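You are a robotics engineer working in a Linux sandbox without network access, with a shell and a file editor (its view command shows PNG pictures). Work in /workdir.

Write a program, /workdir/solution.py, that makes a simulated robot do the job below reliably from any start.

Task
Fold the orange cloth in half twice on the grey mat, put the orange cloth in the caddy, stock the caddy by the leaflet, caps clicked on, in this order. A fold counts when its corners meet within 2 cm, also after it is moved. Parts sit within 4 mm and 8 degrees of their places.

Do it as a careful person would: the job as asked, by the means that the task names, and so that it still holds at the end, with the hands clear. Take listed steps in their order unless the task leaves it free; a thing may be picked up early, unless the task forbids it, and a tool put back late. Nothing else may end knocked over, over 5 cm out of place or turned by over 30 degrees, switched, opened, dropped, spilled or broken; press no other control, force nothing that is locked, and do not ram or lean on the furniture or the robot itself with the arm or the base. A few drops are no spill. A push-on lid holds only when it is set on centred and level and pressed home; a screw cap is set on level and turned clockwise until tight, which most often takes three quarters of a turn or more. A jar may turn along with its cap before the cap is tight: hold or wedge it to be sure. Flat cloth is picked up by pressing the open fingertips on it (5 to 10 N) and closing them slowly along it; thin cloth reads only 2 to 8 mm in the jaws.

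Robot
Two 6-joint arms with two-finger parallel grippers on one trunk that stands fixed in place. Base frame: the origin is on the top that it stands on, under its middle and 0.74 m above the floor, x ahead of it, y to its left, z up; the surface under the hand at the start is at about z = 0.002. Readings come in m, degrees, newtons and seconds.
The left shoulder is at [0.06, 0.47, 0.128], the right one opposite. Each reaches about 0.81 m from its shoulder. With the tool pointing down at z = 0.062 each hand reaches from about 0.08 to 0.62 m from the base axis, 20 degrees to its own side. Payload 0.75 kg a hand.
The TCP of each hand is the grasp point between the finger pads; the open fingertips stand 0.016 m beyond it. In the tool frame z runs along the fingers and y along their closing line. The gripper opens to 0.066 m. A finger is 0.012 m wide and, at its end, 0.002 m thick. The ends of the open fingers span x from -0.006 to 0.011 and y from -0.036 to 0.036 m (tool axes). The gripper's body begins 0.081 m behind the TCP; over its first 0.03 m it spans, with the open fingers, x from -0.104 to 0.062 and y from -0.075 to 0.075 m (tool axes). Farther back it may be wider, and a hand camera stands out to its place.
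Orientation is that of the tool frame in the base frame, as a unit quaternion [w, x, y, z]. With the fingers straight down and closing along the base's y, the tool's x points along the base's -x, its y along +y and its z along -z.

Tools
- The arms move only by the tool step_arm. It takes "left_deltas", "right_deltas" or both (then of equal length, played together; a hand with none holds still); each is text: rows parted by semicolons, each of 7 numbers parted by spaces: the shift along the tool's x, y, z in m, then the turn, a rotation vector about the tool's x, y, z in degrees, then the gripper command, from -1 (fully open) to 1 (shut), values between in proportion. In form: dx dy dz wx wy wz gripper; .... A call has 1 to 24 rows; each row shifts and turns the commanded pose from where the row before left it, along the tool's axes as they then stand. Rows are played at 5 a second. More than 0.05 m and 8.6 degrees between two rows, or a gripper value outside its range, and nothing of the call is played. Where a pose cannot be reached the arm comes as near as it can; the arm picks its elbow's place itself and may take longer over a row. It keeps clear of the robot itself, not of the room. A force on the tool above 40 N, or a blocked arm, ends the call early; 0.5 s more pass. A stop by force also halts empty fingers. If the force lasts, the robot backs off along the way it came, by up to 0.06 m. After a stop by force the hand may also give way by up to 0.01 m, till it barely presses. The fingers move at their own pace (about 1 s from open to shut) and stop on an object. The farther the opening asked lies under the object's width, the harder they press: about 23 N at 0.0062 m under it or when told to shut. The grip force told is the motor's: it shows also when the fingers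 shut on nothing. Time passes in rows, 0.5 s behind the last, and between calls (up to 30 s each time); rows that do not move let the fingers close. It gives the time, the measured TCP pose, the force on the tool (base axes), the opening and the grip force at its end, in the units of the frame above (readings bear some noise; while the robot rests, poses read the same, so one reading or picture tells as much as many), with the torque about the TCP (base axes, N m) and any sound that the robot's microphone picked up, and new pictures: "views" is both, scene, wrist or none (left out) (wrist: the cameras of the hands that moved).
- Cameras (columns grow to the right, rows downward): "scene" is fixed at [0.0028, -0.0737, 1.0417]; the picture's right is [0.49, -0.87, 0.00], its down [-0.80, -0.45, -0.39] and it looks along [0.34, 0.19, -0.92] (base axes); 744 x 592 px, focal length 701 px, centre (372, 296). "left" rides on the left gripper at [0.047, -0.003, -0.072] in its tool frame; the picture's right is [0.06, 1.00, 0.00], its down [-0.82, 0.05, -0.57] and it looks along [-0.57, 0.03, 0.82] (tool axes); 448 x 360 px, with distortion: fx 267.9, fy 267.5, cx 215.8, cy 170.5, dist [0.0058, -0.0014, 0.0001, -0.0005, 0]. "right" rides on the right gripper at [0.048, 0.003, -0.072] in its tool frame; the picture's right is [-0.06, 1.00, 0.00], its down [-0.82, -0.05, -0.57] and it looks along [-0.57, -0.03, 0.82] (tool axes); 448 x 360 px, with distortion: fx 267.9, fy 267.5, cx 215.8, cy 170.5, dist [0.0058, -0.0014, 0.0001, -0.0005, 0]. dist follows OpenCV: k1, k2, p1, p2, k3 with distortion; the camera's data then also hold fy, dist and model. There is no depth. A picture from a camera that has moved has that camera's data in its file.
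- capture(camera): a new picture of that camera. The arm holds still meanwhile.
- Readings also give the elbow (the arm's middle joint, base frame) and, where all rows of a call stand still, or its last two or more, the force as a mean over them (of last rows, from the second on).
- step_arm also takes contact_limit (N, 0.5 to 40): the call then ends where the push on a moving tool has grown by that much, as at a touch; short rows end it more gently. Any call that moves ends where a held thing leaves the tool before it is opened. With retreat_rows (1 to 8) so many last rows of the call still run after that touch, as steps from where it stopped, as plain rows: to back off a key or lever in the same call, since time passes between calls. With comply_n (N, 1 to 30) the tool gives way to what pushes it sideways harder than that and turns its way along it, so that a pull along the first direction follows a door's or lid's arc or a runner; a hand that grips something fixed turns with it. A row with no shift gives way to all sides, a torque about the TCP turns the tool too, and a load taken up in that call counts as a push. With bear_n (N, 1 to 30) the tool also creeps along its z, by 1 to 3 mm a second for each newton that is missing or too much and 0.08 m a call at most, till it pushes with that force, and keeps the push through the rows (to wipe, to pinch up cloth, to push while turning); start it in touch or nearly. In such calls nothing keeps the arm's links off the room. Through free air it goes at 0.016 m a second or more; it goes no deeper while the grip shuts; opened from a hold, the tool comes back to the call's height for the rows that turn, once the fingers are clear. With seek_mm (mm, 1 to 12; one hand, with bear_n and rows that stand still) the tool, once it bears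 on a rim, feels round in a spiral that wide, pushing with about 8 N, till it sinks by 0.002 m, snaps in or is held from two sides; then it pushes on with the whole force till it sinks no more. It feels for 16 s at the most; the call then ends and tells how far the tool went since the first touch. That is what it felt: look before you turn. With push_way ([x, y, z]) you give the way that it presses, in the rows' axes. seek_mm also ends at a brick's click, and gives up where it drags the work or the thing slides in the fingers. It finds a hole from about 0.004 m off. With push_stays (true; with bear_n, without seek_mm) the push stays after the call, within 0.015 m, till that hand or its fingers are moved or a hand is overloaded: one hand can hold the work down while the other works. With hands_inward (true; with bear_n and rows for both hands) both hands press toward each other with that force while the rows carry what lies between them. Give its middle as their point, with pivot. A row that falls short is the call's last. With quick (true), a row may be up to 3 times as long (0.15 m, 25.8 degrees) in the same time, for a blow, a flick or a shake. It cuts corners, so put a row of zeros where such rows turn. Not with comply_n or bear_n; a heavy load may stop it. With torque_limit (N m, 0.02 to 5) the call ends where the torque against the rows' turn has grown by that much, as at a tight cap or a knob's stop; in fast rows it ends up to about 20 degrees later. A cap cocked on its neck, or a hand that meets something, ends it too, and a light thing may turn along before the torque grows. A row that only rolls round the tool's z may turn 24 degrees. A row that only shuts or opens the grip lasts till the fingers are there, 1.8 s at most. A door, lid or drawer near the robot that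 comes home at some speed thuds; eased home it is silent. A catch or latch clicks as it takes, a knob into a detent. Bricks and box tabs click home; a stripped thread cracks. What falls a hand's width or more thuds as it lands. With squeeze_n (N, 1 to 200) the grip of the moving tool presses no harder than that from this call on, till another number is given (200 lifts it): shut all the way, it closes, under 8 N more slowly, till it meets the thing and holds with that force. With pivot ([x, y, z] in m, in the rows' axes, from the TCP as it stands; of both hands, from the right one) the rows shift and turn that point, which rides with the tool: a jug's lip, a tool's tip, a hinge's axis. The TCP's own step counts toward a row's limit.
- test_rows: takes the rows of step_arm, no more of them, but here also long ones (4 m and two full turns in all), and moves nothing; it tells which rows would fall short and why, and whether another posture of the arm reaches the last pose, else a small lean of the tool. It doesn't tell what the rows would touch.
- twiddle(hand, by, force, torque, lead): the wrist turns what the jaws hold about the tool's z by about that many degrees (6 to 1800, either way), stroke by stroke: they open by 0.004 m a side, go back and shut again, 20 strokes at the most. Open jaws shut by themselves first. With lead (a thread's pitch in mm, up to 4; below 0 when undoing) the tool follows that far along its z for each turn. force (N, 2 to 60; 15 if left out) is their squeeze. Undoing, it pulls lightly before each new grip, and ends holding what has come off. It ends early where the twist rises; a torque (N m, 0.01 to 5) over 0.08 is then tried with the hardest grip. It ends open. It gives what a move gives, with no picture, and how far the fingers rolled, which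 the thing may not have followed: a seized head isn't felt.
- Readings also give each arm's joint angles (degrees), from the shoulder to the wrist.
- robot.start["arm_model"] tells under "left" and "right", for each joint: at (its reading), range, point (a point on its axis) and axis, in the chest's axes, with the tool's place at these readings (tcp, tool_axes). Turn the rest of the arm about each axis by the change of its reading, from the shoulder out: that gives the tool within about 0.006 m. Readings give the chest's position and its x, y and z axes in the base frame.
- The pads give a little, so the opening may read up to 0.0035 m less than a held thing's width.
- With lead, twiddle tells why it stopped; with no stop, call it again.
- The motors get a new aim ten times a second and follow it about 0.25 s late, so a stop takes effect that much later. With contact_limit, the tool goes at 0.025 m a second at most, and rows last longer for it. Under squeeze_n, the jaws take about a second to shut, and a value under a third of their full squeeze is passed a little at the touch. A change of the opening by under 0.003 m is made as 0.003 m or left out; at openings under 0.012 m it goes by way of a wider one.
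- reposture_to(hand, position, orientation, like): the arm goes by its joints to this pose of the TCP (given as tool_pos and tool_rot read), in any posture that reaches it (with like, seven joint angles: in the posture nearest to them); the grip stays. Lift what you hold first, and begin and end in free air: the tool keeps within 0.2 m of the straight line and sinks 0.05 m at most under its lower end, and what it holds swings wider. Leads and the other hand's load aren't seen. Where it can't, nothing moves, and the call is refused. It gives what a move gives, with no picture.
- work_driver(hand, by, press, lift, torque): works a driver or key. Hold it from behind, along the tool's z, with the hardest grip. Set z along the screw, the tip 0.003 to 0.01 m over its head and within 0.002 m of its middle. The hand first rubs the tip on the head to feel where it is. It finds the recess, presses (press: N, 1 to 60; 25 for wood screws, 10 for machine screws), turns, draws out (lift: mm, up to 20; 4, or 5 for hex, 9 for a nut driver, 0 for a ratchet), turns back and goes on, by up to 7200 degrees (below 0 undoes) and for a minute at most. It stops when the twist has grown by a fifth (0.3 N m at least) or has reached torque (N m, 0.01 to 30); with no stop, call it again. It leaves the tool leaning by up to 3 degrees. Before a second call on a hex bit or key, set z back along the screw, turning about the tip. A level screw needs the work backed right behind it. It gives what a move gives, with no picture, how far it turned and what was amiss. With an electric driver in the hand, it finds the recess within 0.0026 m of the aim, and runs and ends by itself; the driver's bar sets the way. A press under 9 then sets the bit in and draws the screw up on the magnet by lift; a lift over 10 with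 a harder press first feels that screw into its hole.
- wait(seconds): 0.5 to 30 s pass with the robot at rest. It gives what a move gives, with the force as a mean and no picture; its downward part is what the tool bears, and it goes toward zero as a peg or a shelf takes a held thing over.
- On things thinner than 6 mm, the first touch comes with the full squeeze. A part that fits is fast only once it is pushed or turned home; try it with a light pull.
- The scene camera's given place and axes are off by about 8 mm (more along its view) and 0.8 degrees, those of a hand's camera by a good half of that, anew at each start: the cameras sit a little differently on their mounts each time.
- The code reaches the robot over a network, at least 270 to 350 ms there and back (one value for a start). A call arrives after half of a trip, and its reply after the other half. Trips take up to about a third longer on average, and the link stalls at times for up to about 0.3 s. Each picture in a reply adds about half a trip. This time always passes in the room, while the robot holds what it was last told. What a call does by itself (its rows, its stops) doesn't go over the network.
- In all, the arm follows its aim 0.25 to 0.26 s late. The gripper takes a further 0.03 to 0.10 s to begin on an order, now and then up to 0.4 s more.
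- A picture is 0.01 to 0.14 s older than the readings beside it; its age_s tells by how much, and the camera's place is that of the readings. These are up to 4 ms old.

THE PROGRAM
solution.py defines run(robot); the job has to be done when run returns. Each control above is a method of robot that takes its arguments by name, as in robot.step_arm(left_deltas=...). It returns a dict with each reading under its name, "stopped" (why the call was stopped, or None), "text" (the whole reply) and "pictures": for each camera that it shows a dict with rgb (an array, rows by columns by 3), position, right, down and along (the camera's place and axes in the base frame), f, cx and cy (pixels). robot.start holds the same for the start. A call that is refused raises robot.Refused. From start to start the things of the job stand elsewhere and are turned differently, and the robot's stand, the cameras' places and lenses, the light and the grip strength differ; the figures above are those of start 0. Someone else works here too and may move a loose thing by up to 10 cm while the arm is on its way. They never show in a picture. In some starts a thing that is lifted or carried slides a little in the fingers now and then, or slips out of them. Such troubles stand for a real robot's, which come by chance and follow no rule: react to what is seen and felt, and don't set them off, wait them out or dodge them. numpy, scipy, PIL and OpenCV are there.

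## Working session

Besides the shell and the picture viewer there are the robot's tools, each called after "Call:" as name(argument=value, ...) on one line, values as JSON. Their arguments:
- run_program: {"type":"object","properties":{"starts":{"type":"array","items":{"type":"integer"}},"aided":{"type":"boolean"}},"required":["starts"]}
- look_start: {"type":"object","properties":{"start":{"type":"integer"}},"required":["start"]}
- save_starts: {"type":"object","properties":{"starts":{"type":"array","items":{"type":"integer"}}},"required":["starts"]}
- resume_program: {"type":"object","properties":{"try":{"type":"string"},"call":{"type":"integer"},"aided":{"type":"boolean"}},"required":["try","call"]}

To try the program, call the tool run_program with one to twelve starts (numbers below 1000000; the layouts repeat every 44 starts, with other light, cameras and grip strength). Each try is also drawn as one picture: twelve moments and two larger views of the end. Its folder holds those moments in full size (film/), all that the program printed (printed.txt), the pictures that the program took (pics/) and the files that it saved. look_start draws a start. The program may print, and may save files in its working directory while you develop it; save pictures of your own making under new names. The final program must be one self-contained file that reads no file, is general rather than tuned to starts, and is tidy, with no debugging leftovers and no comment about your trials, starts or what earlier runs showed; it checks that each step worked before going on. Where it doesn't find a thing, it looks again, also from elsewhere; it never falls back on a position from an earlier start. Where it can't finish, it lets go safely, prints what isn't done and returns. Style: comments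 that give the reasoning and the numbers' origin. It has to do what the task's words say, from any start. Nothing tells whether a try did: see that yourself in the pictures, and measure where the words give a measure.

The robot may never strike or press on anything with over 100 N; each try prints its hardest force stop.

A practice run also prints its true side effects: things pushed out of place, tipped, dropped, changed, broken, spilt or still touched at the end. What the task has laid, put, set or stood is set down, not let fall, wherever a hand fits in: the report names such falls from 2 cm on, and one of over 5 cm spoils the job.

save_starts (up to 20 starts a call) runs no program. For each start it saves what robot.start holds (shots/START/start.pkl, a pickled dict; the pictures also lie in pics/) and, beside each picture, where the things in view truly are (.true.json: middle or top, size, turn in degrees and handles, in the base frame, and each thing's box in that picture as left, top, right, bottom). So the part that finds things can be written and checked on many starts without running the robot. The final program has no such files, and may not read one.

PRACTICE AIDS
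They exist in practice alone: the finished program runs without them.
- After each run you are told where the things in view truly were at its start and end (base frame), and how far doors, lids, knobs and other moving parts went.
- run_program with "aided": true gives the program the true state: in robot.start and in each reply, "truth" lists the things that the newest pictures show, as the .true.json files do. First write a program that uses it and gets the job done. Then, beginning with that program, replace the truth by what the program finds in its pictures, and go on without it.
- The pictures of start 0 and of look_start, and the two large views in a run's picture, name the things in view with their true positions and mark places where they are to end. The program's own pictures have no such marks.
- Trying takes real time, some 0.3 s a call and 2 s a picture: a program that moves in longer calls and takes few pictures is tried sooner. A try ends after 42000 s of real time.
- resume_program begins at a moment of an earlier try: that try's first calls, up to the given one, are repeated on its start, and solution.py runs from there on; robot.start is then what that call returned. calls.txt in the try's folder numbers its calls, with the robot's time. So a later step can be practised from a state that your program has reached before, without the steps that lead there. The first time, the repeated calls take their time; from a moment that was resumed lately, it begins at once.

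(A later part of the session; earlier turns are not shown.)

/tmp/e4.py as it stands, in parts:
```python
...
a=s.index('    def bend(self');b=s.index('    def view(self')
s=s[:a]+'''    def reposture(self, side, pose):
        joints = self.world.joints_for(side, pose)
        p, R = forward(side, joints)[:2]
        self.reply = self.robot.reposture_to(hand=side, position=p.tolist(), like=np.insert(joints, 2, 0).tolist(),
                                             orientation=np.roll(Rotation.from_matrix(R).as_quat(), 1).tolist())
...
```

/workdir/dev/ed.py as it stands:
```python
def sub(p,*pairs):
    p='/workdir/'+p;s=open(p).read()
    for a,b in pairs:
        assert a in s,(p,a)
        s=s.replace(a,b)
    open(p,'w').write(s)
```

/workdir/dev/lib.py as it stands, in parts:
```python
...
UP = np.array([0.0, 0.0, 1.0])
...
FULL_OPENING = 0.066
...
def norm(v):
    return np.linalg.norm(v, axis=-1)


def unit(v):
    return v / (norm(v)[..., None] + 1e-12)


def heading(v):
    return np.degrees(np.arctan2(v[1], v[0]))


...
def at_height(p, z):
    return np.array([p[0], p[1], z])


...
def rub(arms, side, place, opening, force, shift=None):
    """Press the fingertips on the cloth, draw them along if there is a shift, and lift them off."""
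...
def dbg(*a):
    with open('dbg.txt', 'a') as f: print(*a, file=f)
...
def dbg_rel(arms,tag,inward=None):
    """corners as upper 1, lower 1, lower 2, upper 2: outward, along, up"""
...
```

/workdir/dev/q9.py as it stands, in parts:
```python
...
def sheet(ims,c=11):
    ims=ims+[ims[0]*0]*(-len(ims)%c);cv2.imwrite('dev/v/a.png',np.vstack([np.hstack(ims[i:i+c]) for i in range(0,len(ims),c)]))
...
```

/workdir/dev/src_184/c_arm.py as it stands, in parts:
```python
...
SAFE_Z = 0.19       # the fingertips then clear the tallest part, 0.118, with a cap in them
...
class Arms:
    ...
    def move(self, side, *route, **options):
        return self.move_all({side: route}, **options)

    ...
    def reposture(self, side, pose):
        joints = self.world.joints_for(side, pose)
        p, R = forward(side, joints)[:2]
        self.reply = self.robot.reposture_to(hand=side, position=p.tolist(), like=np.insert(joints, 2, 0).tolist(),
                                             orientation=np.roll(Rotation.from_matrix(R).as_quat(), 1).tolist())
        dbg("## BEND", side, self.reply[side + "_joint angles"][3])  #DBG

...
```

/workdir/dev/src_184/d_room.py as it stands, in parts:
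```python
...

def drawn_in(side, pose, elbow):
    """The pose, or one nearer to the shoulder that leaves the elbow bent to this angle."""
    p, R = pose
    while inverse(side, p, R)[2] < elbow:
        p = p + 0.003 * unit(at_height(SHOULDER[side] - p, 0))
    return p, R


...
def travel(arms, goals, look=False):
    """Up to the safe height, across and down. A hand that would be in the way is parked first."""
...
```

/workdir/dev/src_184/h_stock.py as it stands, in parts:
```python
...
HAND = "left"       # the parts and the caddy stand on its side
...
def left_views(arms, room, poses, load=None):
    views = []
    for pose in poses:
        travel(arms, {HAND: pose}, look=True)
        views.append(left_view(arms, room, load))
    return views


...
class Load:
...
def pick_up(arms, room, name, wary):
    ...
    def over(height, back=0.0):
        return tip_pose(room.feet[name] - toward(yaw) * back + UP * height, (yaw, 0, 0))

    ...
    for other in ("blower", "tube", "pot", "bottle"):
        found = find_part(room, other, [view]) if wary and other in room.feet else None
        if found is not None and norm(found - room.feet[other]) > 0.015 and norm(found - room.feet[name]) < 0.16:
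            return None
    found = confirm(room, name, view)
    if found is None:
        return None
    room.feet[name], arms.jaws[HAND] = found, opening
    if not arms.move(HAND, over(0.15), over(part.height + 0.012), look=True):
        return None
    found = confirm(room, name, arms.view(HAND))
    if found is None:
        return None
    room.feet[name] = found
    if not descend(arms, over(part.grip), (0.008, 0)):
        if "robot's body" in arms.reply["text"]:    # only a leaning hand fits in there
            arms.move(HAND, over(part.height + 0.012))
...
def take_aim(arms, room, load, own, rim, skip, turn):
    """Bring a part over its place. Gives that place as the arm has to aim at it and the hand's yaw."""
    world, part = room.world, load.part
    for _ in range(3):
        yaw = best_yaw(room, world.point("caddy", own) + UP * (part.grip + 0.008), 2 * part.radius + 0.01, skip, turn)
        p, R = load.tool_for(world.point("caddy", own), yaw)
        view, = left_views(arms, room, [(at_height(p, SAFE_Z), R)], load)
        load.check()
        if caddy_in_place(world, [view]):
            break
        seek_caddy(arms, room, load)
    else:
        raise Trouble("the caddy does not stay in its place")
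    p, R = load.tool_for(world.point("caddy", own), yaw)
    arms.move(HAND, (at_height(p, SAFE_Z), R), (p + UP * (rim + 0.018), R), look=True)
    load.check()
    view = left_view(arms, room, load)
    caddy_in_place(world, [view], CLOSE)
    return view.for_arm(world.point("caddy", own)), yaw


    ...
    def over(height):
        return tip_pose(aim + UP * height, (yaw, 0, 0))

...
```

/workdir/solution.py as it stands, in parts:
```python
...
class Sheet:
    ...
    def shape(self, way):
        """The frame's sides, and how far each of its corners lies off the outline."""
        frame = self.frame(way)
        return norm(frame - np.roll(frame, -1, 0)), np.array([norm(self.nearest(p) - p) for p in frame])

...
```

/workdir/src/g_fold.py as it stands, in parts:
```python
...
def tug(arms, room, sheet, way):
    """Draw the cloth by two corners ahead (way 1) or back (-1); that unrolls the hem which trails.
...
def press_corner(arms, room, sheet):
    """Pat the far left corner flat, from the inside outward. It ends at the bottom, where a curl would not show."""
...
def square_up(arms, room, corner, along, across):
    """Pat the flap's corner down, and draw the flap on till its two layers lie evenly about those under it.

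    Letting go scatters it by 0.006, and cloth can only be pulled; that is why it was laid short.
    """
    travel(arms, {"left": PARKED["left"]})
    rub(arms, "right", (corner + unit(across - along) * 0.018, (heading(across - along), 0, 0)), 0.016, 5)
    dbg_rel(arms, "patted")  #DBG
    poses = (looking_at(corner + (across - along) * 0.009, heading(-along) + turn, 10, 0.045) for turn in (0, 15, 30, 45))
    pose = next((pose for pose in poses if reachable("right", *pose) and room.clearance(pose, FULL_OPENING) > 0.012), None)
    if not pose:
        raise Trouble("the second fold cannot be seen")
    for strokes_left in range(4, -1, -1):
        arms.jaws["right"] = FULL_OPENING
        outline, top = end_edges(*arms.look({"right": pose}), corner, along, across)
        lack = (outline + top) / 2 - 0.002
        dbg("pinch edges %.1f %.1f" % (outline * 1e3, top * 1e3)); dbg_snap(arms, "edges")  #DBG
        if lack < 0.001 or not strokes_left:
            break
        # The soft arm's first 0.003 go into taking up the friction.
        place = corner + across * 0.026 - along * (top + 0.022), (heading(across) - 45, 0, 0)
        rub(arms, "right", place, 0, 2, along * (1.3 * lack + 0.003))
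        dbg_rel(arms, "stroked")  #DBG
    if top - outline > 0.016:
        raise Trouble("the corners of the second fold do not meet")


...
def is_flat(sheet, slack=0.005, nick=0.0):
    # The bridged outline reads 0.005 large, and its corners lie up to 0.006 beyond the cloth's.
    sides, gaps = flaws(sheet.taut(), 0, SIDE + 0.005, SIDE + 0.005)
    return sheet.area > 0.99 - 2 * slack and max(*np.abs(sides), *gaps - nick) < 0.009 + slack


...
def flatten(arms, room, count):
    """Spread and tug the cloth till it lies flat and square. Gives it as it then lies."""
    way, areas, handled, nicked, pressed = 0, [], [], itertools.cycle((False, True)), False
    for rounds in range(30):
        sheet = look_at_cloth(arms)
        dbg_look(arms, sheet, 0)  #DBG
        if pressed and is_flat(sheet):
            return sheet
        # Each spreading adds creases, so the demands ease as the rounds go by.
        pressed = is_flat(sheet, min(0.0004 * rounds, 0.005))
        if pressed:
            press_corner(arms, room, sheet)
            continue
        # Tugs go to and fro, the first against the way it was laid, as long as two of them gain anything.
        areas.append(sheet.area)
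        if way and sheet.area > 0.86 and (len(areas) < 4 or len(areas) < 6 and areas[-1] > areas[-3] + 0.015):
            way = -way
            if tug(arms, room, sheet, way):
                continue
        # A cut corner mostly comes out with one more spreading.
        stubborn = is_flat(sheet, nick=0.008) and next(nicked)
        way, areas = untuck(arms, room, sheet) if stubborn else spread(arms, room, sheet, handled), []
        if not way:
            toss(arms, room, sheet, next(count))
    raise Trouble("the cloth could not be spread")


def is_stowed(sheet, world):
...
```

```bash
cd /workdir && python - <<'E'
import sys;sys.path.insert(0,'dev')
from ed import sub
sub('src/c_arm.py',('''        self.reply = self.robot.reposture_to(hand=side, position=p.tolist(), like=np.insert(joints, 2, 0).tolist(),
''','''        if side == "left":      # it reads its base and its two rolls mirrored
            joints = joints * [-1, 1, 1, -1, 1, -1]
        self.reply = self.robot.reposture_to(hand=side, position=p.tolist(), like=np.insert(joints, 2, 0).tolist(),
'''))
sub('src/h_stock.py',('''        travel(arms, {HAND: pose}, look=True)
''','''        travel(arms, {HAND: drawn_in(HAND, pose)}, look=True)
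'''),('''arms.move(HAND, over(0.15), over(part.height''','''arms.move(HAND, drawn_in(HAND, over(0.15)), over(part.height'''),
('''    arms.move(HAND, (at_height(p, SAFE_Z), R), (p + UP''','''    arms.move(HAND, drawn_in(HAND, (at_height(p, SAFE_Z), R)), (p + UP'''))
sub('src/d_room.py',('def drawn_in(side, pose, elbow):','def drawn_in(side, pose, elbow=32):'))
sub('src/g_fold.py',('''    rub(arms, "right", (corner + unit(across - along) * 0.018, (heading(across - along), 0, 0)), 0.016, 5)
    dbg_rel(arms, "patted")  #DBG
''',''),('''        arms.jaws["right"] = FULL_OPENING
        outline, top''','''        if strokes_left > 2:    # the first stroke may bring a corner into reach that the first pat missed
            rub(arms, "right", (corner + unit(across - along) * 0.018, (heading(across - along), 0, 0)), 0.016, 5)
            dbg_rel(arms, "patted")  #DBG
        arms.jaws["right"] = FULL_OPENING
        outline, top'''),('(outline + top) / 2 - 0.002','(outline + top) / 2 - 0.001'),('if lack < 0.001 or','if lack < 0.0015 or'))
E
grep -n "drawn_in" src/*.py; cat dev/x71.py; cat dev/build.py; ls runs/184_start{190,196,207,200,198}/state_{laid,strip}* | tr '\n' ' '
```

```text
src/d_room.py:157:def drawn_in(side, pose, elbow=32):
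src/d_room.py:167:    p, R = drawn_in(side, (at_height(pose[0], max(pose[0][2], SAFE_Z)), pose[1]), 42)
src/d_room.py:188:            arms.reposture(side, drawn_in(side, aloft(side, arms.pose(side)), 90))
src/g_fold.py:267:        arms.move("right", drawn_in("right", raised(outside, 0.07)["right"], 28), rest=1)
src/h_stock.py:30:        travel(arms, {HAND: drawn_in(HAND, pose)}, look=True)
src/h_stock.py:155:    if not arms.move(HAND, drawn_in(HAND, over(0.15)), over(part.height + 0.012), look=True):
src/h_stock.py:205:    arms.move(HAND, drawn_in(HAND, (at_height(p, SAFE_Z), R)), (p + UP * (rim + 0.018), R), look=True)
def main(robot):
    RUNS[0]='177_*'
    arms,extra=dbg_resume(robot);room=Room(arms.world)
    v=eval(open('/workdir/dev/var.txt').read());VAR.update(variant(v));SHORT['left']=VAR.get('short',SHORT['left'])
    robot.capture(camera='scene');f=dbg_shift(arms)
    room.feet={n:at_height(f(dbg_truth(SH[n])['centre']),0) for n in PARTS if dbg_truth(SH[n])}
    sheet=look_at_cloth(arms);dbg_look(arms,sheet,1);MORE[0]=FILM[0]=1
    try:fold_second(arms,room,sheet)
    except Trouble as e:dbg('## STOP',e)
    sheet=look_at_cloth(arms);dbg_look(arms,sheet,2)
"""build.py dev [experiment.py] | final | lib"""
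import sys,glob,re
parts=[open(f).read().rstrip('\n')+'\n' for f in sorted(glob.glob('/workdir/src/*.py'))]
src='\n\n'.join(parts)
if sys.argv[1]=='final':
    src='\n'.join(l for l in src.split('\n') if not l.rstrip().endswith('#DBG'))
    assert 'dbg' not in src.lower()
    open('/workdir/solution.py','w').write(src)
else:
    src=src.replace('def run(robot):','def main(robot):')+'\n\n'+open('/workdir/dev/hook.py').read()
    open('/workdir/dev/lib.py','w').write(src)
    if sys.argv[1]=='dev':
        if len(sys.argv)>2:src+='\n\n'+open(sys.argv[2]).read()
        src+='\n\ndef run(robot):\n    dev_run(robot, main)\n'
        open('/workdir/solution.py','w').write(src)
compile(src,'s','exec')
runs/184_start190/state_laid_37.pkl runs/184_start190/state_laid_57.pkl runs/184_start190/state_laid_69.pkl runs/184_start190/state_laid_79.pkl runs/184_start190/state_laid_82.pkl runs/184_start190/state_strip_101.pkl runs/184_start196/state_laid_129.pkl runs/184_start196/state_laid_28.pkl runs/184_start196/state_laid_49.pkl runs/184_start196/state_laid_60.pkl runs/184_start196/state_laid_88.pkl runs/184_start196/state_laid_98.pkl runs/184_start196/state_strip_149.pkl runs/184_start198/state_laid_100.pkl runs/184_start198/state_laid_110.pkl runs/184_start198/state_laid_122.pkl runs/184_start198/state_laid_134.pkl runs/184_start198/state_laid_155.pkl runs/184_start198/state_laid_191.pkl runs/184_start198/state_laid_27.pkl runs/184_start198/state_laid_334.pkl runs/184_start198/state_laid_356.pkl runs/184_start198/state_laid_376.pkl runs/184_start198/state_laid_386.pkl runs/184_start198/state_laid_420.pkl runs/184_start198/state_laid_49.pkl runs/184_start198/state_laid_504.pkl runs/184_start198/state_laid_538.pkl runs/184_start198/state_laid_549.pkl runs/184_start198/state_laid_559.pkl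 runs/184_start198/state_laid_569.pkl runs/184_start198/state_laid_588.pkl runs/184_start198/state_laid_599.pkl runs/184_start198/state_laid_60.pkl runs/184_start198/state_laid_630.pkl runs/184_start198/state_laid_673.pkl runs/184_start198/state_laid_693.pkl runs/184_start198/state_laid_70.pkl runs/184_start198/state_laid_712.pkl runs/184_start198/state_laid_739.pkl runs/184_start198/state_laid_759.pkl runs/184_start198/state_laid_771.pkl runs/184_start198/state_laid_781.pkl runs/184_start198/state_laid_792.pkl runs/184_start198/state_laid_80.pkl runs/184_start198/state_laid_802.pkl runs/184_start198/state_laid_824.pkl runs/184_start198/state_laid_837.pkl runs/184_start198/state_laid_847.pkl runs/184_start198/state_laid_857.pkl runs/184_start198/state_laid_877.pkl runs/184_start198/state_laid_889.pkl runs/184_start198/state_laid_923.pkl runs/184_start198/state_strip_217.pkl runs/184_start198/state_strip_439.pkl runs/184_start198/state_strip_650.pkl runs/184_start198/state_strip_944.pkl runs/184_start200/state_laid_192.pkl runs/184_start200/state_laid_214.pkl runs/184_start200/state_laid_236.pkl runs/184_start200/state_laid_266.pkl runs/184_start200/state_laid_278.pkl runs/184_start200/state_laid_28.pkl runs/184_start200/state_laid_290.pkl runs/184_start200/state_laid_300.pkl runs/184_start200/state_laid_310.pkl runs/184_start200/state_laid_329.pkl runs/184_start200/state_laid_339.pkl runs/184_start200/state_laid_372.pkl runs/184_start200/state_laid_51.pkl runs/184_start200/state_laid_62.pkl runs/184_start200/state_laid_92.pkl runs/184_start200/state_strip_111.pkl runs/184_start200/state_strip_391.pkl runs/184_start207/state_laid_110.pkl runs/184_start207/state_laid_130.pkl runs/184_start207/state_laid_152.pkl runs/184_start207/state_laid_173.pkl runs/184_start207/state_laid_208.pkl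 runs/184_start207/state_laid_220.pkl runs/184_start207/state_laid_230.pkl runs/184_start207/state_laid_240.pkl runs/184_start207/state_laid_260.pkl runs/184_start207/state_laid_270.pkl runs/184_start207/state_laid_28.pkl runs/184_start207/state_laid_280.pkl runs/184_start207/state_laid_311.pkl runs/184_start207/state_laid_60.pkl runs/184_start207/state_laid_90.pkl runs/184_start207/state_strip_330.pkl 
```

```bash
cd /workdir && cat src/f_sheet.py; grep -h -A0 "## untuck" runs/1[5-8]*/dbg.txt | wc -l; for f in $(grep -l "## untuck" runs/1[5-8]*/dbg.txt); do echo $f; grep -E "^(sheet laid|## untuck|## pair|sheet strip)" $f | grep -B1 -A4 "untuck" | cut -c1-75; done | head -90
```

```text
# ---------------------------------------------------------------------------------------------
# Seeing the cloth
# ---------------------------------------------------------------------------------------------

SIDE = 0.278        # of the cloth, as it measures lying flat
CLOTH_Z = 0.004     # the top of one layer on the mat


class Sheet:
    """The cloth's outline as the views show it at the height of an edge that lies on the mat."""

    @classmethod
    def seen_in(cls, views, middle, z=CLOTH_Z):
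        """The largest orange thing round this place, or None."""
        grid = Map(middle - 0.36, middle + 0.36, 0.001)
        seen = [view.sees(grid.points(z)) for view in views]
        share, light = (sum(grid.warp(view, image, z)[0] * own for view, image, own in zip(views, images, seen))
                        / np.maximum(np.sum(seen, 0), 1)
                        for images in ([view.orange() for view in views], [view.light for view in views]))
        found = blobs(share > 0.5, 5000)
        dbg_views(views)  #DBG
        return cls(grid, ndimage.binary_fill_holes(found[0]), share, light, np.any(seen, 0)) if found else None

    def __init__(self, grid, mask, share, light, seen):
        self.grid, self.mask, self.share, self.light, self.seen = grid, mask, share, light, seen
        self.unseen = np.sum(grow(mask, 3) & ~seen)
        self.area = self.mask.sum() * self.grid.cell ** 2 / SIDE ** 2
        self.middle = self.grid.to_table(np.argwhere(self.mask).mean(0)[::-1], 0)
        rim = max(cv2.findContours(self.mask.astype(np.uint8), cv2.RETR_EXTERNAL, cv2.CHAIN_APPROX_NONE)[0], key=len)
        self.yaw = cv2.minAreaRect(rim)[2]
        # The outline runs anticlockwise, with a point for each mm.
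        rim = ndimage.gaussian_filter1d(rim[::-1, 0].astype(float), 1, 0, mode="wrap")
        run = np.r_[0, np.cumsum(norm(np.diff(rim, axis=0)))]
        self.rim = self.grid.to_table(np.stack([np.interp(np.arange(run[-1]), run, c) for c in rim.T], 1), 0)

    def taut(self):
        """The same with its hollows bridged, as where a hem bows up between its corners."""
        hull = cv2.convexHull(cv2.findNonZero(self.mask.astype(np.uint8)))
        mask = cv2.fillConvexPoly(np.zeros(self.mask.shape, np.uint8), hull, 1) > 0
        return Sheet(self.grid, mask, self.share, self.light, self.seen)

    def furrows(self):
        """The square mm of dark lines on its face, as a wavy or tangled top layer casts them."""
        face = ndimage.distance_transform_edt(self.mask) > 18     # the layers' own edges lie nearer to the outline
        return np.sum((ndimage.grey_closing(self.light, 15) - self.light)[face] > 0.15)

    def border(self, way):
        """The straight line along the side that faces about this way, as (point, outward heading)."""
        way += wrap(self.yaw - way, 90)
        offsets = self.rim - self.middle
        out, along = offsets @ toward(way), offsets @ toward(way + 90)
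        keep = (out > 0) & (np.abs(along) < 0.75 * np.abs(along).max())
        fit = least_squares(lambda line: line[0] + line[1] * along[keep] - out[keep], [np.median(out[keep]), 0],
                            loss="cauchy", f_scale=0.001).x
        return self.middle + toward(way) * fit[0], way - np.degrees(np.arctan(fit[1]))

    def frame(self, way):
        """Where the four borders meet, anticlockwise from the corner ahead and to the left."""
        lines = [self.border(way + 90 * k) for k in range(4)]
        normals = np.array([toward(h)[:2] for _, h in lines])
        reach = np.array([p @ toward(h) for p, h in lines])
        return np.array([at_height(np.linalg.solve(normals[[k, k - 3]], reach[[k, k - 3]]), 0) for k in range(4)])

    def shape(self, way):
        """The frame's sides, and how far each of its corners lies off the outline."""
        frame = self.frame(way)
        return norm(frame - np.roll(frame, -1, 0)), np.array([norm(self.nearest(p) - p) for p in frame])

    def shift_in(self, view, near):
        """How a close view has the straight edge at this place shifted, or None if it is not there."""
        along = unit(np.roll(self.rim, -3, 0) - np.roll(self.rim, 3, 0))
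        points = self.rim + UP * CLOTH_Z
        keep = np.flatnonzero((norm(self.rim - at_height(near, 0)) < 0.05) & view.sees(points))[::2]
        points, outward = points[keep], np.cross(along[keep], UP)
        i, found, _ = view.find_edges(points, along[keep], outward, -view.tealness, 18, 0.15)
        beyond = ((view.on_plane(found, CLOTH_Z) - points[i]) * outward[i]).sum(1)
        if len(i) == 0 or np.sum(np.abs(beyond - np.median(beyond)) < 0.003) < 0.35 * len(keep):
            return None
        dbg("shift %.1f" % (np.median(beyond) * 1e3), np.sum(np.abs(beyond - np.median(beyond)) < 0.003), len(keep))  #DBG
        return unit(outward.sum(0)) * np.median(beyond)

    def still_in(self, view, near):
        """Whether a close view has most of the cloth round this place where it was."""
        points = self.grid.points(CLOTH_Z)[::2, ::2]
        inside = grow(self.mask, -5)[::2, ::2] & (norm(points - near) < 0.035) & view.sees(points)
        orange = sample(view.orange(), view.pixels(points[inside]), 0, False) > 0
        dbg("still", orange.sum(), inside.sum())  #DBG
        return orange.sum() >= 0.6 * inside.sum()

    def nearest(self, p):
        return self.rim[np.argmin(norm(self.rim - at_height(p, 0)))]

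    def edge(self, p, way):
        """Where a line from p leaves the cloth, as a mean over the width of a pinch."""
        offsets = self.rim - at_height(p, 0)
        near = (np.abs(offsets @ toward(way + 90)) < 0.016) & (offsets @ toward(way) > 0)
        return at_height(p, 0) + toward(way) * np.median(offsets[near] @ toward(way))

    def peaks(self):
        """Points of the outline that may be corners: (doubt, index in the outline, inward heading).

        A corner that lies free is sharp, square and at the same place in all views; the end of a
        fold is blunter, and as it stands higher the views disagree about it.
        """
        def chords(mm):
            return [unit(np.roll(self.rim, -sign * mm, 0) - self.rim) for sign in (1, -1)]

        def angles(mm):
            ahead, behind = chords(mm)
            return np.degrees(np.arctan2(np.cross(ahead, behind)[:, 2], (ahead * behind).sum(1))) % 360

        fine, mid, coarse = angles(5), angles(11), angles(22)
        disputed = ndimage.uniform_filter(4 * self.share * (1 - self.share), 21)
        result = []
        for k in np.flatnonzero((mid == ndimage.minimum_filter1d(mid, 31, mode="wrap")) & (mid < 145)):
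            doubt = max(0, fine[k] - 105) + abs(mid[k] - 92) / 2 + abs(coarse[k] - 88) / 2
            doubt += 200 * sample(disputed, self.grid.to_cells(self.rim[k:k + 1]))[0]
            result.append((doubt, k, heading(sum(chords(22))[k])))
        return sorted(result)

    def hems(self):
        """Pairs of peaks that may be the ends of one hem, as (doubt, [(corner, along the hem, across it)] * 2).

        Between neighbouring corners the outline is no longer than the hem and winds little; on
        its way to the opposite corner it has to get round a third one.
        """
        ways = np.roll(self.rim, -8, 0) - np.roll(self.rim, 8, 0)
        ways = np.degrees(np.arctan2(ways[:, 1], ways[:, 0]))
        winding = np.abs(wrap(np.roll(ways, -1) - ways))
        result = []
        for (doubt, i, inward), (other_doubt, j, other_inward) in itertools.permutations(self.peaks()[:8], 2):
            between_them = np.arange(i, i + (j - i) % len(self.rim)) % len(self.rim)
            chord = self.rim[j] - self.rim[i]
            if 0.1 < norm(chord) < SIDE + 0.012 and len(between_them) < 0.55 * len(self.rim):
                ends = (self.rim[i], inward - 45, inward + 45), (self.rim[j], other_inward + 45, other_inward - 45)
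                askew = abs(wrap(ends[0][1] - heading(chord))) + abs(wrap(ends[1][1] - heading(-chord)))
                doubts = (doubt, other_doubt, askew / 6, winding[between_them[18:-18]].sum() / 5,
                          max(0, len(between_them) - 1000 * SIDE) / 2, 300 * max(0, 0.18 - norm(chord)))
                dbg_hem(ends, doubts)  #DBG
                result.append((sum(doubts), ends))
        return sorted(result, key=lambda hem: hem[0])


def caddy_side(world):
    """How far right the caddy reaches."""
    return world.point("caddy", box_points(BLOCK[0], TRAY[1], 1))[:, 1].min()


def work_place(world):
    """Where the cloth is spread: as far left as the mat, the caddy and the right hand's reach allow."""
    x, y, _ = world.pose("mat")[0]
    return np.array([x - 0.035, min(0.03, y + MAT_HALF[0] - 0.004, caddy_side(world) - 0.02) - SIDE / 2 - 0.016, 0])


def look_at_cloth(arms, caddy_first=False):
    """Three views from nearly straight above, turned so that the fingers hide different parts.

    If they miss some of the cloth, more are added from round about.
    """
    arms.jaws.update(dict.fromkeys(SHOULDER, FULL_OPENING))
    place, tray, views = work_place(arms.world), arms.world.point("caddy", TRAY_MIDDLE), []
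    on_mat = [("right", place + [*offset, 0]) for offset in ((0.03, 0), (0.03, 0.1), (0, -0.12), (-0.08, 0.03))]
    at_caddy = [("left", tray + [*offset, 0]) for offset in ((0, 0), (-0.1, -0.08))]
    for side, target in at_caddy + on_mat if caddy_first else on_mat + at_caddy:
        others, fresh = {other: PARKED[other] for other in SHOULDER if other != side}, []
        for turn in (60, 0, -60):
            poses = (looking_at(target, heading(target - SHOULDER[side]) + turn, lean, 0.245) for lean in (-20, -10, 0))
            pose = next((pose for pose in poses if reachable(side, *pose)), None)
            if pose:
                travel(arms, {side: pose, **({} if fresh else others)}, look=True)
                fresh.append(arms.view(side))
        arms.world.adjust(fresh, ("mat", "caddy"), CLOSE)
        views += fresh
        sheet = views and Sheet.seen_in(views, target)
        if sheet and sheet.unseen < 150:
            break
    if not sheet:
        raise Trouble("the cloth was not found")
    return sheet
0
```

```bash
cd /workdir && python - <<'E'
import glob,re,numpy as np,ast
seen=set();R=[]
def info(cl,sh):
    c=np.array(ast.literal_eval(re.match(r'cloth (\[\[.*?\]\])',cl)[1]),float)
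    g=ast.literal_eval(re.findall(r'\[.*?\]',sh)[1])
    m=c.mean(0);c=c[[np.argmax((c-m)[:,:2]@v) for v in((1,1),(-1,1),(-1,-1),(1,-1))]]
    return float(sh.split()[2]),g,[round((554-np.linalg.norm((c[k]-c[(k+1)%4])[:2])-np.linalg.norm((c[k]-c[k-1])[:2]))/2) for k in range(4)],m[0],c[:,2]
for d in sorted(glob.glob('runs/1[3-8]*')):
    try: L=[l for l in open(d+'/dbg.txt').read().split('\n') if l.startswith(('cloth [','sheet ','## pair','## toss','## untuck'))]
    except: continue
    for i in range(len(L)-3):
        if L[i].startswith('cloth') and L[i+1].startswith('sheet laid') and L[i+2].startswith('cloth') and L[i+3].startswith('sheet laid') and L[i] not in seen:
            seen.add(L[i]);a,b=info(*L[i:i+2]),info(*L[i+2:i+4])
            if a[0]>.97 and abs(a[3]-b[3])>8:
                for k in range(4):
                    if 5<=a[1][k]<=12:R.append(((b[3]>a[3])==(k in(0,3)),k,a[1][k],b[1][k],a[2][k],b[2][k]))
R=np.array(R)
for lead in(0,1):
    for ks in((3,),(0,1,2)):
        q=(R[:,0]==lead)&np.isin(R[:,1],ks);print('lead' if lead else 'trail',ks,q.sum(),R[q,2:].mean(0).round(1),R[q][:14,2:].tolist() if ks==(3,) else '')
E
grep -l "## untuck" runs/*/dbg.txt | tr '\n' ' '
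```

```text
trail (3,) 14 [ 7.9  6.1 11.2  7.5] [[11, 13, 25, 20], [6, 7, 13, 8], [10, 6, 24, 18], [5, 5, 14, 12], [7, 5, 9, 5], [11, 4, 7, 2], [12, 4, 8, 7], [5, 4, 1, 1], [5, 4, 2, 1], [6, 5, 9, 6], [6, 6, 14, 7], [8, 7, 8, 4], [7, 6, 12, 8], [11, 9, 11, 6]]
trail (0, 1, 2) 36 [ 7.8  5.4 11.8  7. ] 
lead (3,) 24 [ 7.7  5.1 12.3  9.2] [[6, 5, 18, 14], [5, 7, 12, 15], [5, 8, 11, 9], [5, 3, 6, 1], [6, 12, 17, 8], [10, 8, 11, 11], [5, 1, 15, 7], [7, 2, 11, 10], [6, 2, 15, 9], [8, 7, 5, 10], [11, 9, 15, 13], [7, 1, 10, 5], [5, 2, 13, 7], [11, 10, 11, 9]]
lead (0, 1, 2) 58 [8.1 3.8 9.9 5. ] 
```

```bash
cd /workdir && python - <<'E'
import glob,re,numpy as np,ast
seen=set();R=[];F=[]
def info(cl,sh):
    c=np.array(ast.literal_eval(re.match(r'cloth (\[\[.*?\]\])',cl)[1]),float)
    g=ast.literal_eval(re.findall(r'\[.*?\]',sh)[1])
    m=c.mean(0);c=c[[np.argmax((c-m)[:,:2]@v) for v in((1,1),(-1,1),(-1,-1),(1,-1))]]
    return float(sh.split()[2]),g,[round((554-np.linalg.norm((c[k]-c[(k+1)%4])[:2])-np.linalg.norm((c[k]-c[k-1])[:2]))/2) for k in range(4)],m[0],c[:,2]
for d in sorted(glob.glob('runs/1[0-8]*')):
    try: L=[l for l in open(d+'/dbg.txt').read().split('\n') if l.startswith(('cloth [','sheet ','## pair','## toss','## untuck'))]
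    except: continue
    for i in range(len(L)-3):
        if L[i].startswith('cloth') and L[i+1].startswith('sheet laid') and L[i+2].startswith('cloth') and L[i+3].startswith('sheet laid') and L[i] not in seen:
            seen.add(L[i])
            try:a,b=info(*L[i:i+2]),info(*L[i+2:i+4])
            except:continue
            if a[0]>.99 and abs(a[3]-b[3])>8 and max(a[1])<=15:
                print(d[5:],'F' if b[3]>a[3] else 'B',a[1],b[1],a[2],b[2]);R.append((max(a[2]),max(b[2]),np.mean(a[2]),np.mean(b[2])))
print(np.mean(R,0))
E
```

```text
103_start14 F [10, 1, 2, 2] [5, 4, 2, 1] [9, 4, 2, 7] [13, 4, 0, 9]
103_start14 B [5, 4, 2, 1] [8, 1, 1, 2] [13, 4, 0, 9] [7, 4, 2, 5]
103_start2 F [8, 2, 3, 3] [0, 9, 2, 1] [14, 15, 5, 5] [14, 9, 3, 8]
103_start4 B [3, 4, 4, 2] [2, 3, 1, 3] [8, -1, 0, 9] [0, -1, 0, 1]
103_start5 B [1, 2, 4, 2] [1, 4, 2, 4] [8, -2, 1, 11] [0, 1, 2, 1]
103_start7 F [1, 5, 1, 8] [1, 2, 4, 4] [6, 1, 5, 10] [11, 0, 5, 16]
103_start7 B [1, 2, 4, 4] [0, 5, 2, 7] [11, 0, 5, 16] [2, 1, 5, 6]
106_start10 F [6, 1, 0, 8] [4, 3, 0, 1] [1, 8, 10, 2] [8, 1, 1, 8]
106_start14 F [8, 9, 1, 5] [5, 4, 3, 1] [4, 4, 3, 2] [7, 0, 0, 8]
106_start14 B [5, 4, 3, 1] [4, 1, 0, 3] [7, 0, 0, 8] [1, 1, 2, 2]
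106_start2 F [8, 7, 1, 4] [1, 5, 1, 3] [9, 10, 7, 6] [6, 2, 1, 5]
106_start2 B [1, 5, 1, 3] [4, 4, 1, 2] [6, 2, 1, 5] [3, 2, 1, 2]
106_start9 F [6, 2, 0, 8] [4, 6, 2, 2] [5, 3, 9, 10] [9, 1, 2, 10]
121_start0 F [1, 5, 1, 2] [0, 4, 1, 3] [0, 2, 1, 0] [8, -1, 0, 8]
121_start0 B [0, 4, 1, 3] [0, 3, 1, 2] [8, -1, 0, 8] [0, 1, 1, 0]
121_start0 F [5, 4, 1, 5] [2, 4, 0, 3] [2, 4, 4, 1] [8, 0, -1, 7]
121_start0 B [2, 4, 0, 3] [4, 3, 1, 3] [8, 0, -1, 7] [0, 2, 2, 0]
121_start0 B [2, 4, 5, 2] [4, 4, 2, 3] [9, -1, 0, 9] [-1, 1, 2, 1]
121_start0 F [4, 4, 2, 3] [2, 2, 3, 2] [-1, 1, 2, 1] [6, -1, -1, 6]
121_start1 B [3, 3, 0, 1] [2, 1, 3, 2] [6, -1, -1, 6] [0, 0, 1, 0]
121_start10 F [7, 3, 4, 1] [6, 5, 8, 2] [5, 7, 12, 10] [9, 8, 13, 14]
121_start11 F [1, 2, 1, 10] [1, 3, 1, 9] [8, 2, 6, 13] [11, 1, 7, 17]
121_start11 B [1, 3, 1, 9] [0, 2, 0, 9] [11, 1, 7, 17] [5, 2, 6, 9]
121_start14 F [8, 3, 1, 3] [2, 3, 4, 2] [8, 5, 4, 7] [9, 1, 1, 9]
121_start16 F [1, 1, 1, 2] [1, 3, 3, 1] [1, 0, 2, 3] [7, -2, 0, 9]
121_start17 F [1, 2, 1, 4] [0, 4, 2, 3] [2, 0, 0, 2] [7, 0, 0, 6]
121_start17 B [0, 4, 2, 3] [0, 2, 2, 3] [7, 0, 0, 6] [0, 0, 0, 0]
121_start2 B [0, 2, 4, 12] [1, 1, 2, 9] [16, 2, 9, 22] [10, 1, 4, 14]
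121_start2 F [1, 1, 2, 9] [2, 0, 1, 12] [10, 1, 4, 14] [10, 0, 8, 18]
121_start2 B [2, 0, 1, 12] [2, 3, 1, 11] [10, 0, 8, 18] [6, 1, 4, 9]
121_start5 B [1, 5, 1, 3] [1, 3, 1, 4] [9, 1, 0, 8] [3, 2, 0, 1]
128_start0 F [1, 9, 1, 2] [3, 23, 1, 2] [15, 27, 17, 5] [15, 24, 13, 4]
128_start10 B [2, 1, 11, 3] [2, 1, 4, 3] [0, 3, 13, 10] [1, 1, 5, 5]
128_start11 B [1, 10, 3, 2] [0, 3, 0, 1] [3, 11, 16, 7] [1, 2, 2, 1]
128_start14 F [11, 9, 8, 1] [4, 2, 5, 1] [9, 8, 10, 11] [4, 4, 5, 5]
128_start17 B [0, 10, 2, 3] [1, 1, 2, 3] [1, 7, 7, 1] [1, 1, 0, 1]
128_start2 F [12, 0, 9, 1] [13, 1, 9, 0] [10, 10, 12, 12] [8, 8, 12, 11]
128_start2 B [13, 1, 9, 0] [10, 1, 10, 1] [8, 8, 12, 11] [7, 8, 11, 9]
128_start3 F [5, 0, 7, 3] [3, 1, 5, 1] [0, 4, 8, 5] [-1, 1, 4, 2]
137_start46 F [9, 1, 1, 3] [4, 2, 1, 0] [5, 4, 1, 3] [2, 0, 0, 1]
137_start48 F [6, 0, 14, 1] [2, 2, 13, 1] [4, 13, 20, 10] [2, 11, 17, 9]
137_start48 B [2, 2, 13, 1] [4, 2, 15, 1] [2, 11, 17, 9] [0, 11, 21, 11]
137_start48 B [1, 2, 14, 1] [2, 1, 15, 2] [1, 12, 21, 9] [1, 10, 22, 14]
137_start48 F [2, 1, 15, 2] [2, 1, 15, 2] [1, 10, 22, 14] [0, 11, 21, 11]
137_start48 B [2, 7, 5, 14] [1, 2, 0, 14] [12, 6, 18, 24] [10, 0, 11, 20]
137_start48 F [1, 2, 0, 14] [2, 4, 1, 13] [10, 0, 11, 20] [10, 1, 12, 22]
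137_start48 B [1, 4, 8, 11] [1, 2, 1, 13] [11, 3, 17, 25] [10, -1, 10, 20]
137_start48 F [1, 2, 1, 13] [1, 3, 1, 13] [10, -1, 10, 20] [8, 0, 12, 20]
137_start48 B [1, 3, 1, 13] [1, 2, 0, 13] [8, 0, 12, 20] [9, -1, 9, 18]
137_start48 B [14, 5, 3, 1] [11, 3, 1, 2] [21, 13, 3, 11] [20, 10, 1, 11]
137_start48 F [11, 3, 1, 2] [13, 2, 1, 0] [20, 10, 1, 11] [19, 11, 0, 9]
137_start48 B [13, 3, 3, 1] [12, 0, 2, 1] [19, 12, 1, 8] [17, 8, -1, 8]
137_start49 B [0, 2, 7, 6] [0, 0, 2, 7] [8, 2, 6, 13] [3, -1, 4, 8]
137_start50 F [12, 1, 10, 6] [5, 1, 9, 5] [14, 10, 14, 18] [9, 9, 14, 14]
137_start50 B [5, 1, 9, 5] [5, 0, 10, 5] [9, 9, 14, 14] [6, 7, 13, 12]
137_start50 F [5, 0, 10, 5] [2, 1, 9, 7] [6, 7, 13, 12] [5, 6, 16, 15]
137_start51 F [6, 12, 1, 4] [1, 11, 0, 3] [10, 20, 14, 3] [5, 12, 9, 3]
137_start51 B [1, 11, 0, 3] [3, 8, 1, 3] [5, 12, 9, 3] [6, 15, 11, 2]
137_start52 F [0, 4, 5, 5] [1, 4, 2, 8] [8, 3, 5, 11] [6, 2, 5, 9]
137_start55 B [1, 9, 1, 7] [1, 2, 2, 5] [7, 8, 11, 9] [3, 1, 3, 5]
145_start143 B [1, 15, 1, 2] [1, 4, 1, 3] [3, 10, 9, 1] [2, 2, 1, 1]
145_start90 F [12, 1, 9, 0] [5, 1, 4, 0] [7, 10, 10, 8] [3, 2, 1, 2]
145_start95 B [1, 12, 1, 1] [0, 3, 1, 2] [7, 7, 5, 4] [2, 0, -1, 1]
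147_start100 F [1, 4, 0, 10] [4, 5, 1, 8] [14, 6, 3, 11] [13, 5, 3, 11]
147_start102 F [7, 0, 10, 5] [2, 0, 10, 1] [9, 9, 15, 15] [3, 7, 11, 7]
147_start102 B [2, 0, 10, 1] [2, 1, 7, 2] [3, 7, 11, 7] [3, 6, 11, 8]
148_start97 F [5, 1, 10, 2] [3, 2, 10, 1] [3, 6, 12, 9] [2, 5, 10, 7]
148_start97 B [3, 2, 10, 1] [3, 1, 9, 1] [2, 5, 10, 7] [1, 4, 10, 7]
148_start98 F [4, 2, 3, 7] [2, 2, 11, 2] [1, 5, 16, 11] [0, 3, 13, 10]
148_start98 B [2, 2, 11, 2] [1, 1, 13, 1] [0, 3, 13, 10] [0, 3, 13, 11]
157_start58 F [8, 0, 9, 4] [2, 0, 7, 2] [7, 9, 15, 13] [2, 7, 11, 6]
157_start58 B [2, 0, 7, 2] [2, 0, 6, 2] [2, 7, 11, 6] [3, 6, 11, 8]
169_start105 B [1, 10, 4, 5] [1, 1, 1, 4] [1, 9, 10, 1] [1, 0, 0, 1]
169_start73 B [0, 10, 0, 2] [1, 4, 2, 3] [5, 6, 5, 4] [1, 0, -1, 0]
170_start105 B [0, 12, 3, 5] [0, 3, 1, 4] [2, 8, 9, 2] [1, 0, 0, 1]
170_start31 B [4, 2, 8, 1] [4, 0, 1, 1] [4, 6, 7, 5] [3, 0, 0, 3]
170_start94 F [4, 1, 0, 11] [2, 1, 1, 9] [10, 1, 6, 15] [10, 1, 4, 13]
171_start105 B [0, 11, 1, 3] [1, 3, 1, 3] [2, 7, 7, 2] [2, 1, 1, 1]
171_start110 F [7, 2, 9, 7] [2, 3, 7, 1] [5, 11, 16, 10] [1, 9, 13, 5]
171_start113 B [8, 2, 1, 2] [4, 1, 0, 3] [7, 3, 3, 7] [4, 1, 2, 4]
176_start132 B [1, 2, 1, 13] [0, 1, 2, 11] [5, 3, 10, 12] [5, -1, 5, 11]
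176_start132 F [0, 1, 2, 11] [1, 1, 1, 10] [5, -1, 5, 11] [3, 0, 6, 9]
176_start134 F [8, 2, 8, 2] [4, 2, 6, 0] [6, 10, 12, 8] [2, 4, 5, 2]
176_start137 B [1, 6, 4, 6] [0, 1, 1, 6] [9, 3, 8, 14] [4, 0, 4, 7]
176_start138 F [7, 11, 3, 5] [7, 10, 2, 2] [20, 12, 7, 15] [15, 13, 6, 8]
176_start138 B [7, 10, 2, 2] [4, 6, 1, 2] [15, 13, 6, 8] [7, 8, 3, 3]
176_start139 B [1, 7, 1, 8] [0, 0, 1, 7] [6, 7, 9, 8] [2, 1, 3, 4]
176_start144 B [6, 4, 6, 1] [4, 3, 0, 1] [4, 8, 6, 2] [0, 0, 0, 0]
177_start145 F [10, 0, 2, 3] [5, 1, 1, 1] [8, 5, 4, 7] [2, 2, 2, 3]
177_start148 F [7, 0, 2, 3] [3, 2, 2, 0] [4, 2, 2, 4] [1, 0, 1, 2]
177_start150 B [0, 10, 4, 1] [1, 4, 1, 2] [4, 5, 5, 4] [1, 2, 2, 2]
177_start151 B [2, 15, 4, 2] [2, 11, 1, 2] [3, 8, 10, 5] [7, 7, 3, 3]
177_start151 F [2, 11, 1, 2] [1, 6, 0, 1] [7, 7, 3, 3] [5, 4, 1, 2]
177_start157 F [2, 5, 0, 10] [1, 4, 1, 9] [2, 7, 14, 10] [4, 5, 12, 11]
177_start162 F [10, 1, 1, 10] [5, 0, 2, 1] [9, 3, 4, 11] [5, 4, 3, 5]
184_start190 F [7, 0, 6, 4] [2, 2, 4, 3] [8, 8, 12, 12] [1, 4, 5, 2]
184_start194 B [1, 10, 1, 3] [2, 1, 2, 3] [2, 7, 8, 3] [0, -1, -2, 0]
184_start198 F [4, 1, 14, 3] [3, 0, 14, 1] [3, 11, 15, 7] [1, 10, 15, 6]
184_start198 B [3, 0, 14, 1] [4, 0, 12, 2] [1, 10, 15, 6] [1, 7, 12, 6]
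184_start198 F [3, 5, 2, 11] [1, 5, 0, 11] [14, 9, 4, 8] [15, 11, 6, 11]
184_start198 B [1, 5, 0, 11] [1, 5, 0, 9] [15, 11, 6, 11] [10, 7, 4, 6]
184_start198 F [4, 1, 14, 2] [3, 1, 8, 3] [2, 19, 34, 17] [2, 19, 34, 17]
[12.3627451   9.43137255  7.5122549   5.3627451 ]
```

```bash
cd /workdir && python - <<'E'
import glob,re,numpy as np,ast
seen=set();R=[]
for d in sorted(glob.glob('runs/1[67-8]*')):
    try: L=[l for l in open(d+'/dbg.txt').read().split('\n') if l.startswith(('cloth [','sheet '))]
    except: continue
    for cl,sh in zip(L,L[1:]):
        if cl.startswith('cloth') and sh.startswith('sheet laid') and cl not in seen and float(sh.split()[2])>.98:
            seen.add(cl);c=np.array(ast.literal_eval(re.match(r'cloth (\[\[.*?\]\])',cl)[1]),float);s,g=map(ast.literal_eval,re.findall(r'\[.*?\]',sh)[:2])
            R.append((max((554-np.linalg.norm((c[k]-c[(k+1)%4])[:2])-np.linalg.norm((c[k]-c[k-1])[:2]))/2 for k in range(4)),max(*np.abs(np.array(s)-283),*g),float(sh.split()[2])))
R=np.array(R)
for m in range(1,13):
    q=R[:,1]==m
    if q.any():print(m,q.sum(),np.percentile(R[q,0],[10,50,90]).round(1),R[q,2].min())
E
python - <<'E'
import sys;sys.path.insert(0,'/workdir/dev')
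from ed import sub
sub('/workdir/src/g_fold.py',('''        # Each spreading adds creases, so the demands ease as the rounds go by.
        pressed = is_flat(sheet, min(0.0004 * rounds, 0.005))
        if pressed:
            press_corner(arms, room, sheet)
            continue
        # Tugs go to and fro, the first against the way it was laid, as long as two of them gain anything.
        areas.append(sheet.area)
        if way and sheet.area > 0.86 and (len(areas) < 4 or len(areas) < 6 and areas[-1] > areas[-3] + 0.015):
            way = -way
            if tug(arms, room, sheet, way):
                continue
''','''        # Tugs go to and fro, the first against the way it was laid, as long as two of them gain anything.
        # Even on flat cloth each one draws blunt corners out by about 0.002.
        areas.append(sheet.area)
        gaining = len(areas) < 4 + (sheet.area > 1) or len(areas) < 6 and areas[-1] > areas[-3] + 0.015
        if way and sheet.area > 0.86 and gaining and not is_flat(sheet, -0.0035):
            way, pressed = -way, False
            if tug(arms, room, sheet, way):
                continue
        # Each spreading adds creases, so the demands ease as the rounds go by.
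        pressed = is_flat(sheet, min(0.00035 * rounds, 0.005))
        if pressed:
            press_corner(arms, room, sheet)
            continue
'''))
E
```

```text
3 1 [3.6 3.6 3.6] 1.024
4 3 [0.5 1.6 3.7] 1.025
5 12 [0.9 3.4 8.3] 1.014
6 17 [2.7 4.9 9.3] 1.005
7 28 [ 2.8  7.7 12.4] 1.0
8 13 [ 4.6  7.6 12.1] 1.005
9 15 [ 4.1  6.2 12.4] 0.994
10 16 [ 6.5  9.5 13.7] 0.985
11 11 [ 7.2 10.6 15.7] 0.987
12 8 [ 5.6 10.8 16.4] 0.989Traceback (most recent call last):
  File "<stdin>", line 3, in <module>
  File "/workdir/dev/ed.py", line 2, in sub
    p='/workdir/'+p;s=open(p).read()
                      ~~~~^^^
FileNotFoundError: [Errno 2] No such file or directory: '/workdir//workdir/src/g_fold.py'
```

```bash
cd /workdir && python - <<'E'
import sys;sys.path.insert(0,'/workdir/dev')
from ed import sub
sub('src/g_fold.py',('''        # Each spreading adds creases, so the demands ease as the rounds go by.
        pressed = is_flat(sheet, min(0.0004 * rounds, 0.005))
        if pressed:
            press_corner(arms, room, sheet)
            continue
        # Tugs go to and fro, the first against the way it was laid, as long as two of them gain anything.
        areas.append(sheet.area)
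        if way and sheet.area > 0.86 and (len(areas) < 4 or len(areas) < 6 and areas[-1] > areas[-3] + 0.015):
            way = -way
            if tug(arms, room, sheet, way):
                continue
''','''        # Tugs go to and fro, the first against the way it was laid, as long as two of them gain anything.
        # Even on flat cloth each one draws a blunt corner out by about 0.002.
        areas.append(sheet.area)
        gaining = len(areas) < 4 + (sheet.area > 1) or len(areas) < 6 and areas[-1] > areas[-3] + 0.015
        crisp = is_flat(sheet, 0) and sheet.shape(0)[1].max() < 0.005
        if way and sheet.area > 0.86 and gaining and not crisp:
            way, pressed = -way, False
            if tug(arms, room, sheet, way):
                continue
        # Each spreading adds creases, so the demands ease as the rounds go by.
        pressed = is_flat(sheet, min(0.00035 * rounds, 0.005))
        if pressed:
            press_corner(arms, room, sheet)
            continue
'''))
E
python dev/build.py final && python -m pyflakes solution.py 2>/dev/null; python -c "
import solution" && awk 'length>135' solution.py | wc -l; wc -l solution.py; grep -n -i "start\b\|trial\|debug\|earlier run" solution.py | head; sed -n '/^def square_up/,/^FURROWS/p' solution.py; cp solution.py dev/final_185.py; rm -rf __pycache__
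```

```text
3
2763 solution.py
26:# The chain of robot.start["arm_model"] with all joints at zero: a turning base, shoulder, elbow
154:def between(side, start, end, fractions):
156:    (p0, R0), (p1, R1) = start, end
157:    swing, roll = swing_and_roll(side, start, end)
161:def swing_and_roll(side, start, end):
162:    R0, R1 = start[1], end[1]
166:    by_joint = inverse(side, *end)[5] - inverse(side, *start)[5]
235:        for start, way, steps, out in ((near, outer, np.linspace(0.002, 0.03, 14), [1, 0, 0]),
238:            rows += [(start + way * t, unit(way), out, out) for t in steps]
349:        start = self.pixels(points)
def square_up(arms, room, corner, along, across):
    """Pat the flap's corner down, and draw the flap on till its two layers lie evenly about those under it.

    Letting go scatters it by 0.006, and cloth can only be pulled; that is why it was laid short.
    """
    travel(arms, {"left": PARKED["left"]})
    poses = (looking_at(corner + (across - along) * 0.009, heading(-along) + turn, 10, 0.045) for turn in (0, 15, 30, 45))
    pose = next((pose for pose in poses if reachable("right", *pose) and room.clearance(pose, FULL_OPENING) > 0.012), None)
    if not pose:
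        raise Trouble("the second fold cannot be seen")
    for strokes_left in range(4, -1, -1):
        if strokes_left > 2:    # the first stroke may bring a corner into reach that the first pat missed
            rub(arms, "right", (corner + unit(across - along) * 0.018, (heading(across - along), 0, 0)), 0.016, 5)
        arms.jaws["right"] = FULL_OPENING
        outline, top = end_edges(*arms.look({"right": pose}), corner, along, across)
        lack = (outline + top) / 2 - 0.001
        if lack < 0.0015 or not strokes_left:
            break
        # The soft arm's first 0.003 go into taking up the friction.
        place = corner + across * 0.026 - along * (top + 0.022), (heading(across) - 45, 0, 0)
        rub(arms, "right", place, 0, 2, along * (1.3 * lack + 0.003))
    if top - outline > 0.016:
        raise Trouble("the corners of the second fold do not meet")


FURROWS = 700       # a smooth packet shows up to 500 square mm of dark lines, a tangled one 800 and more
```

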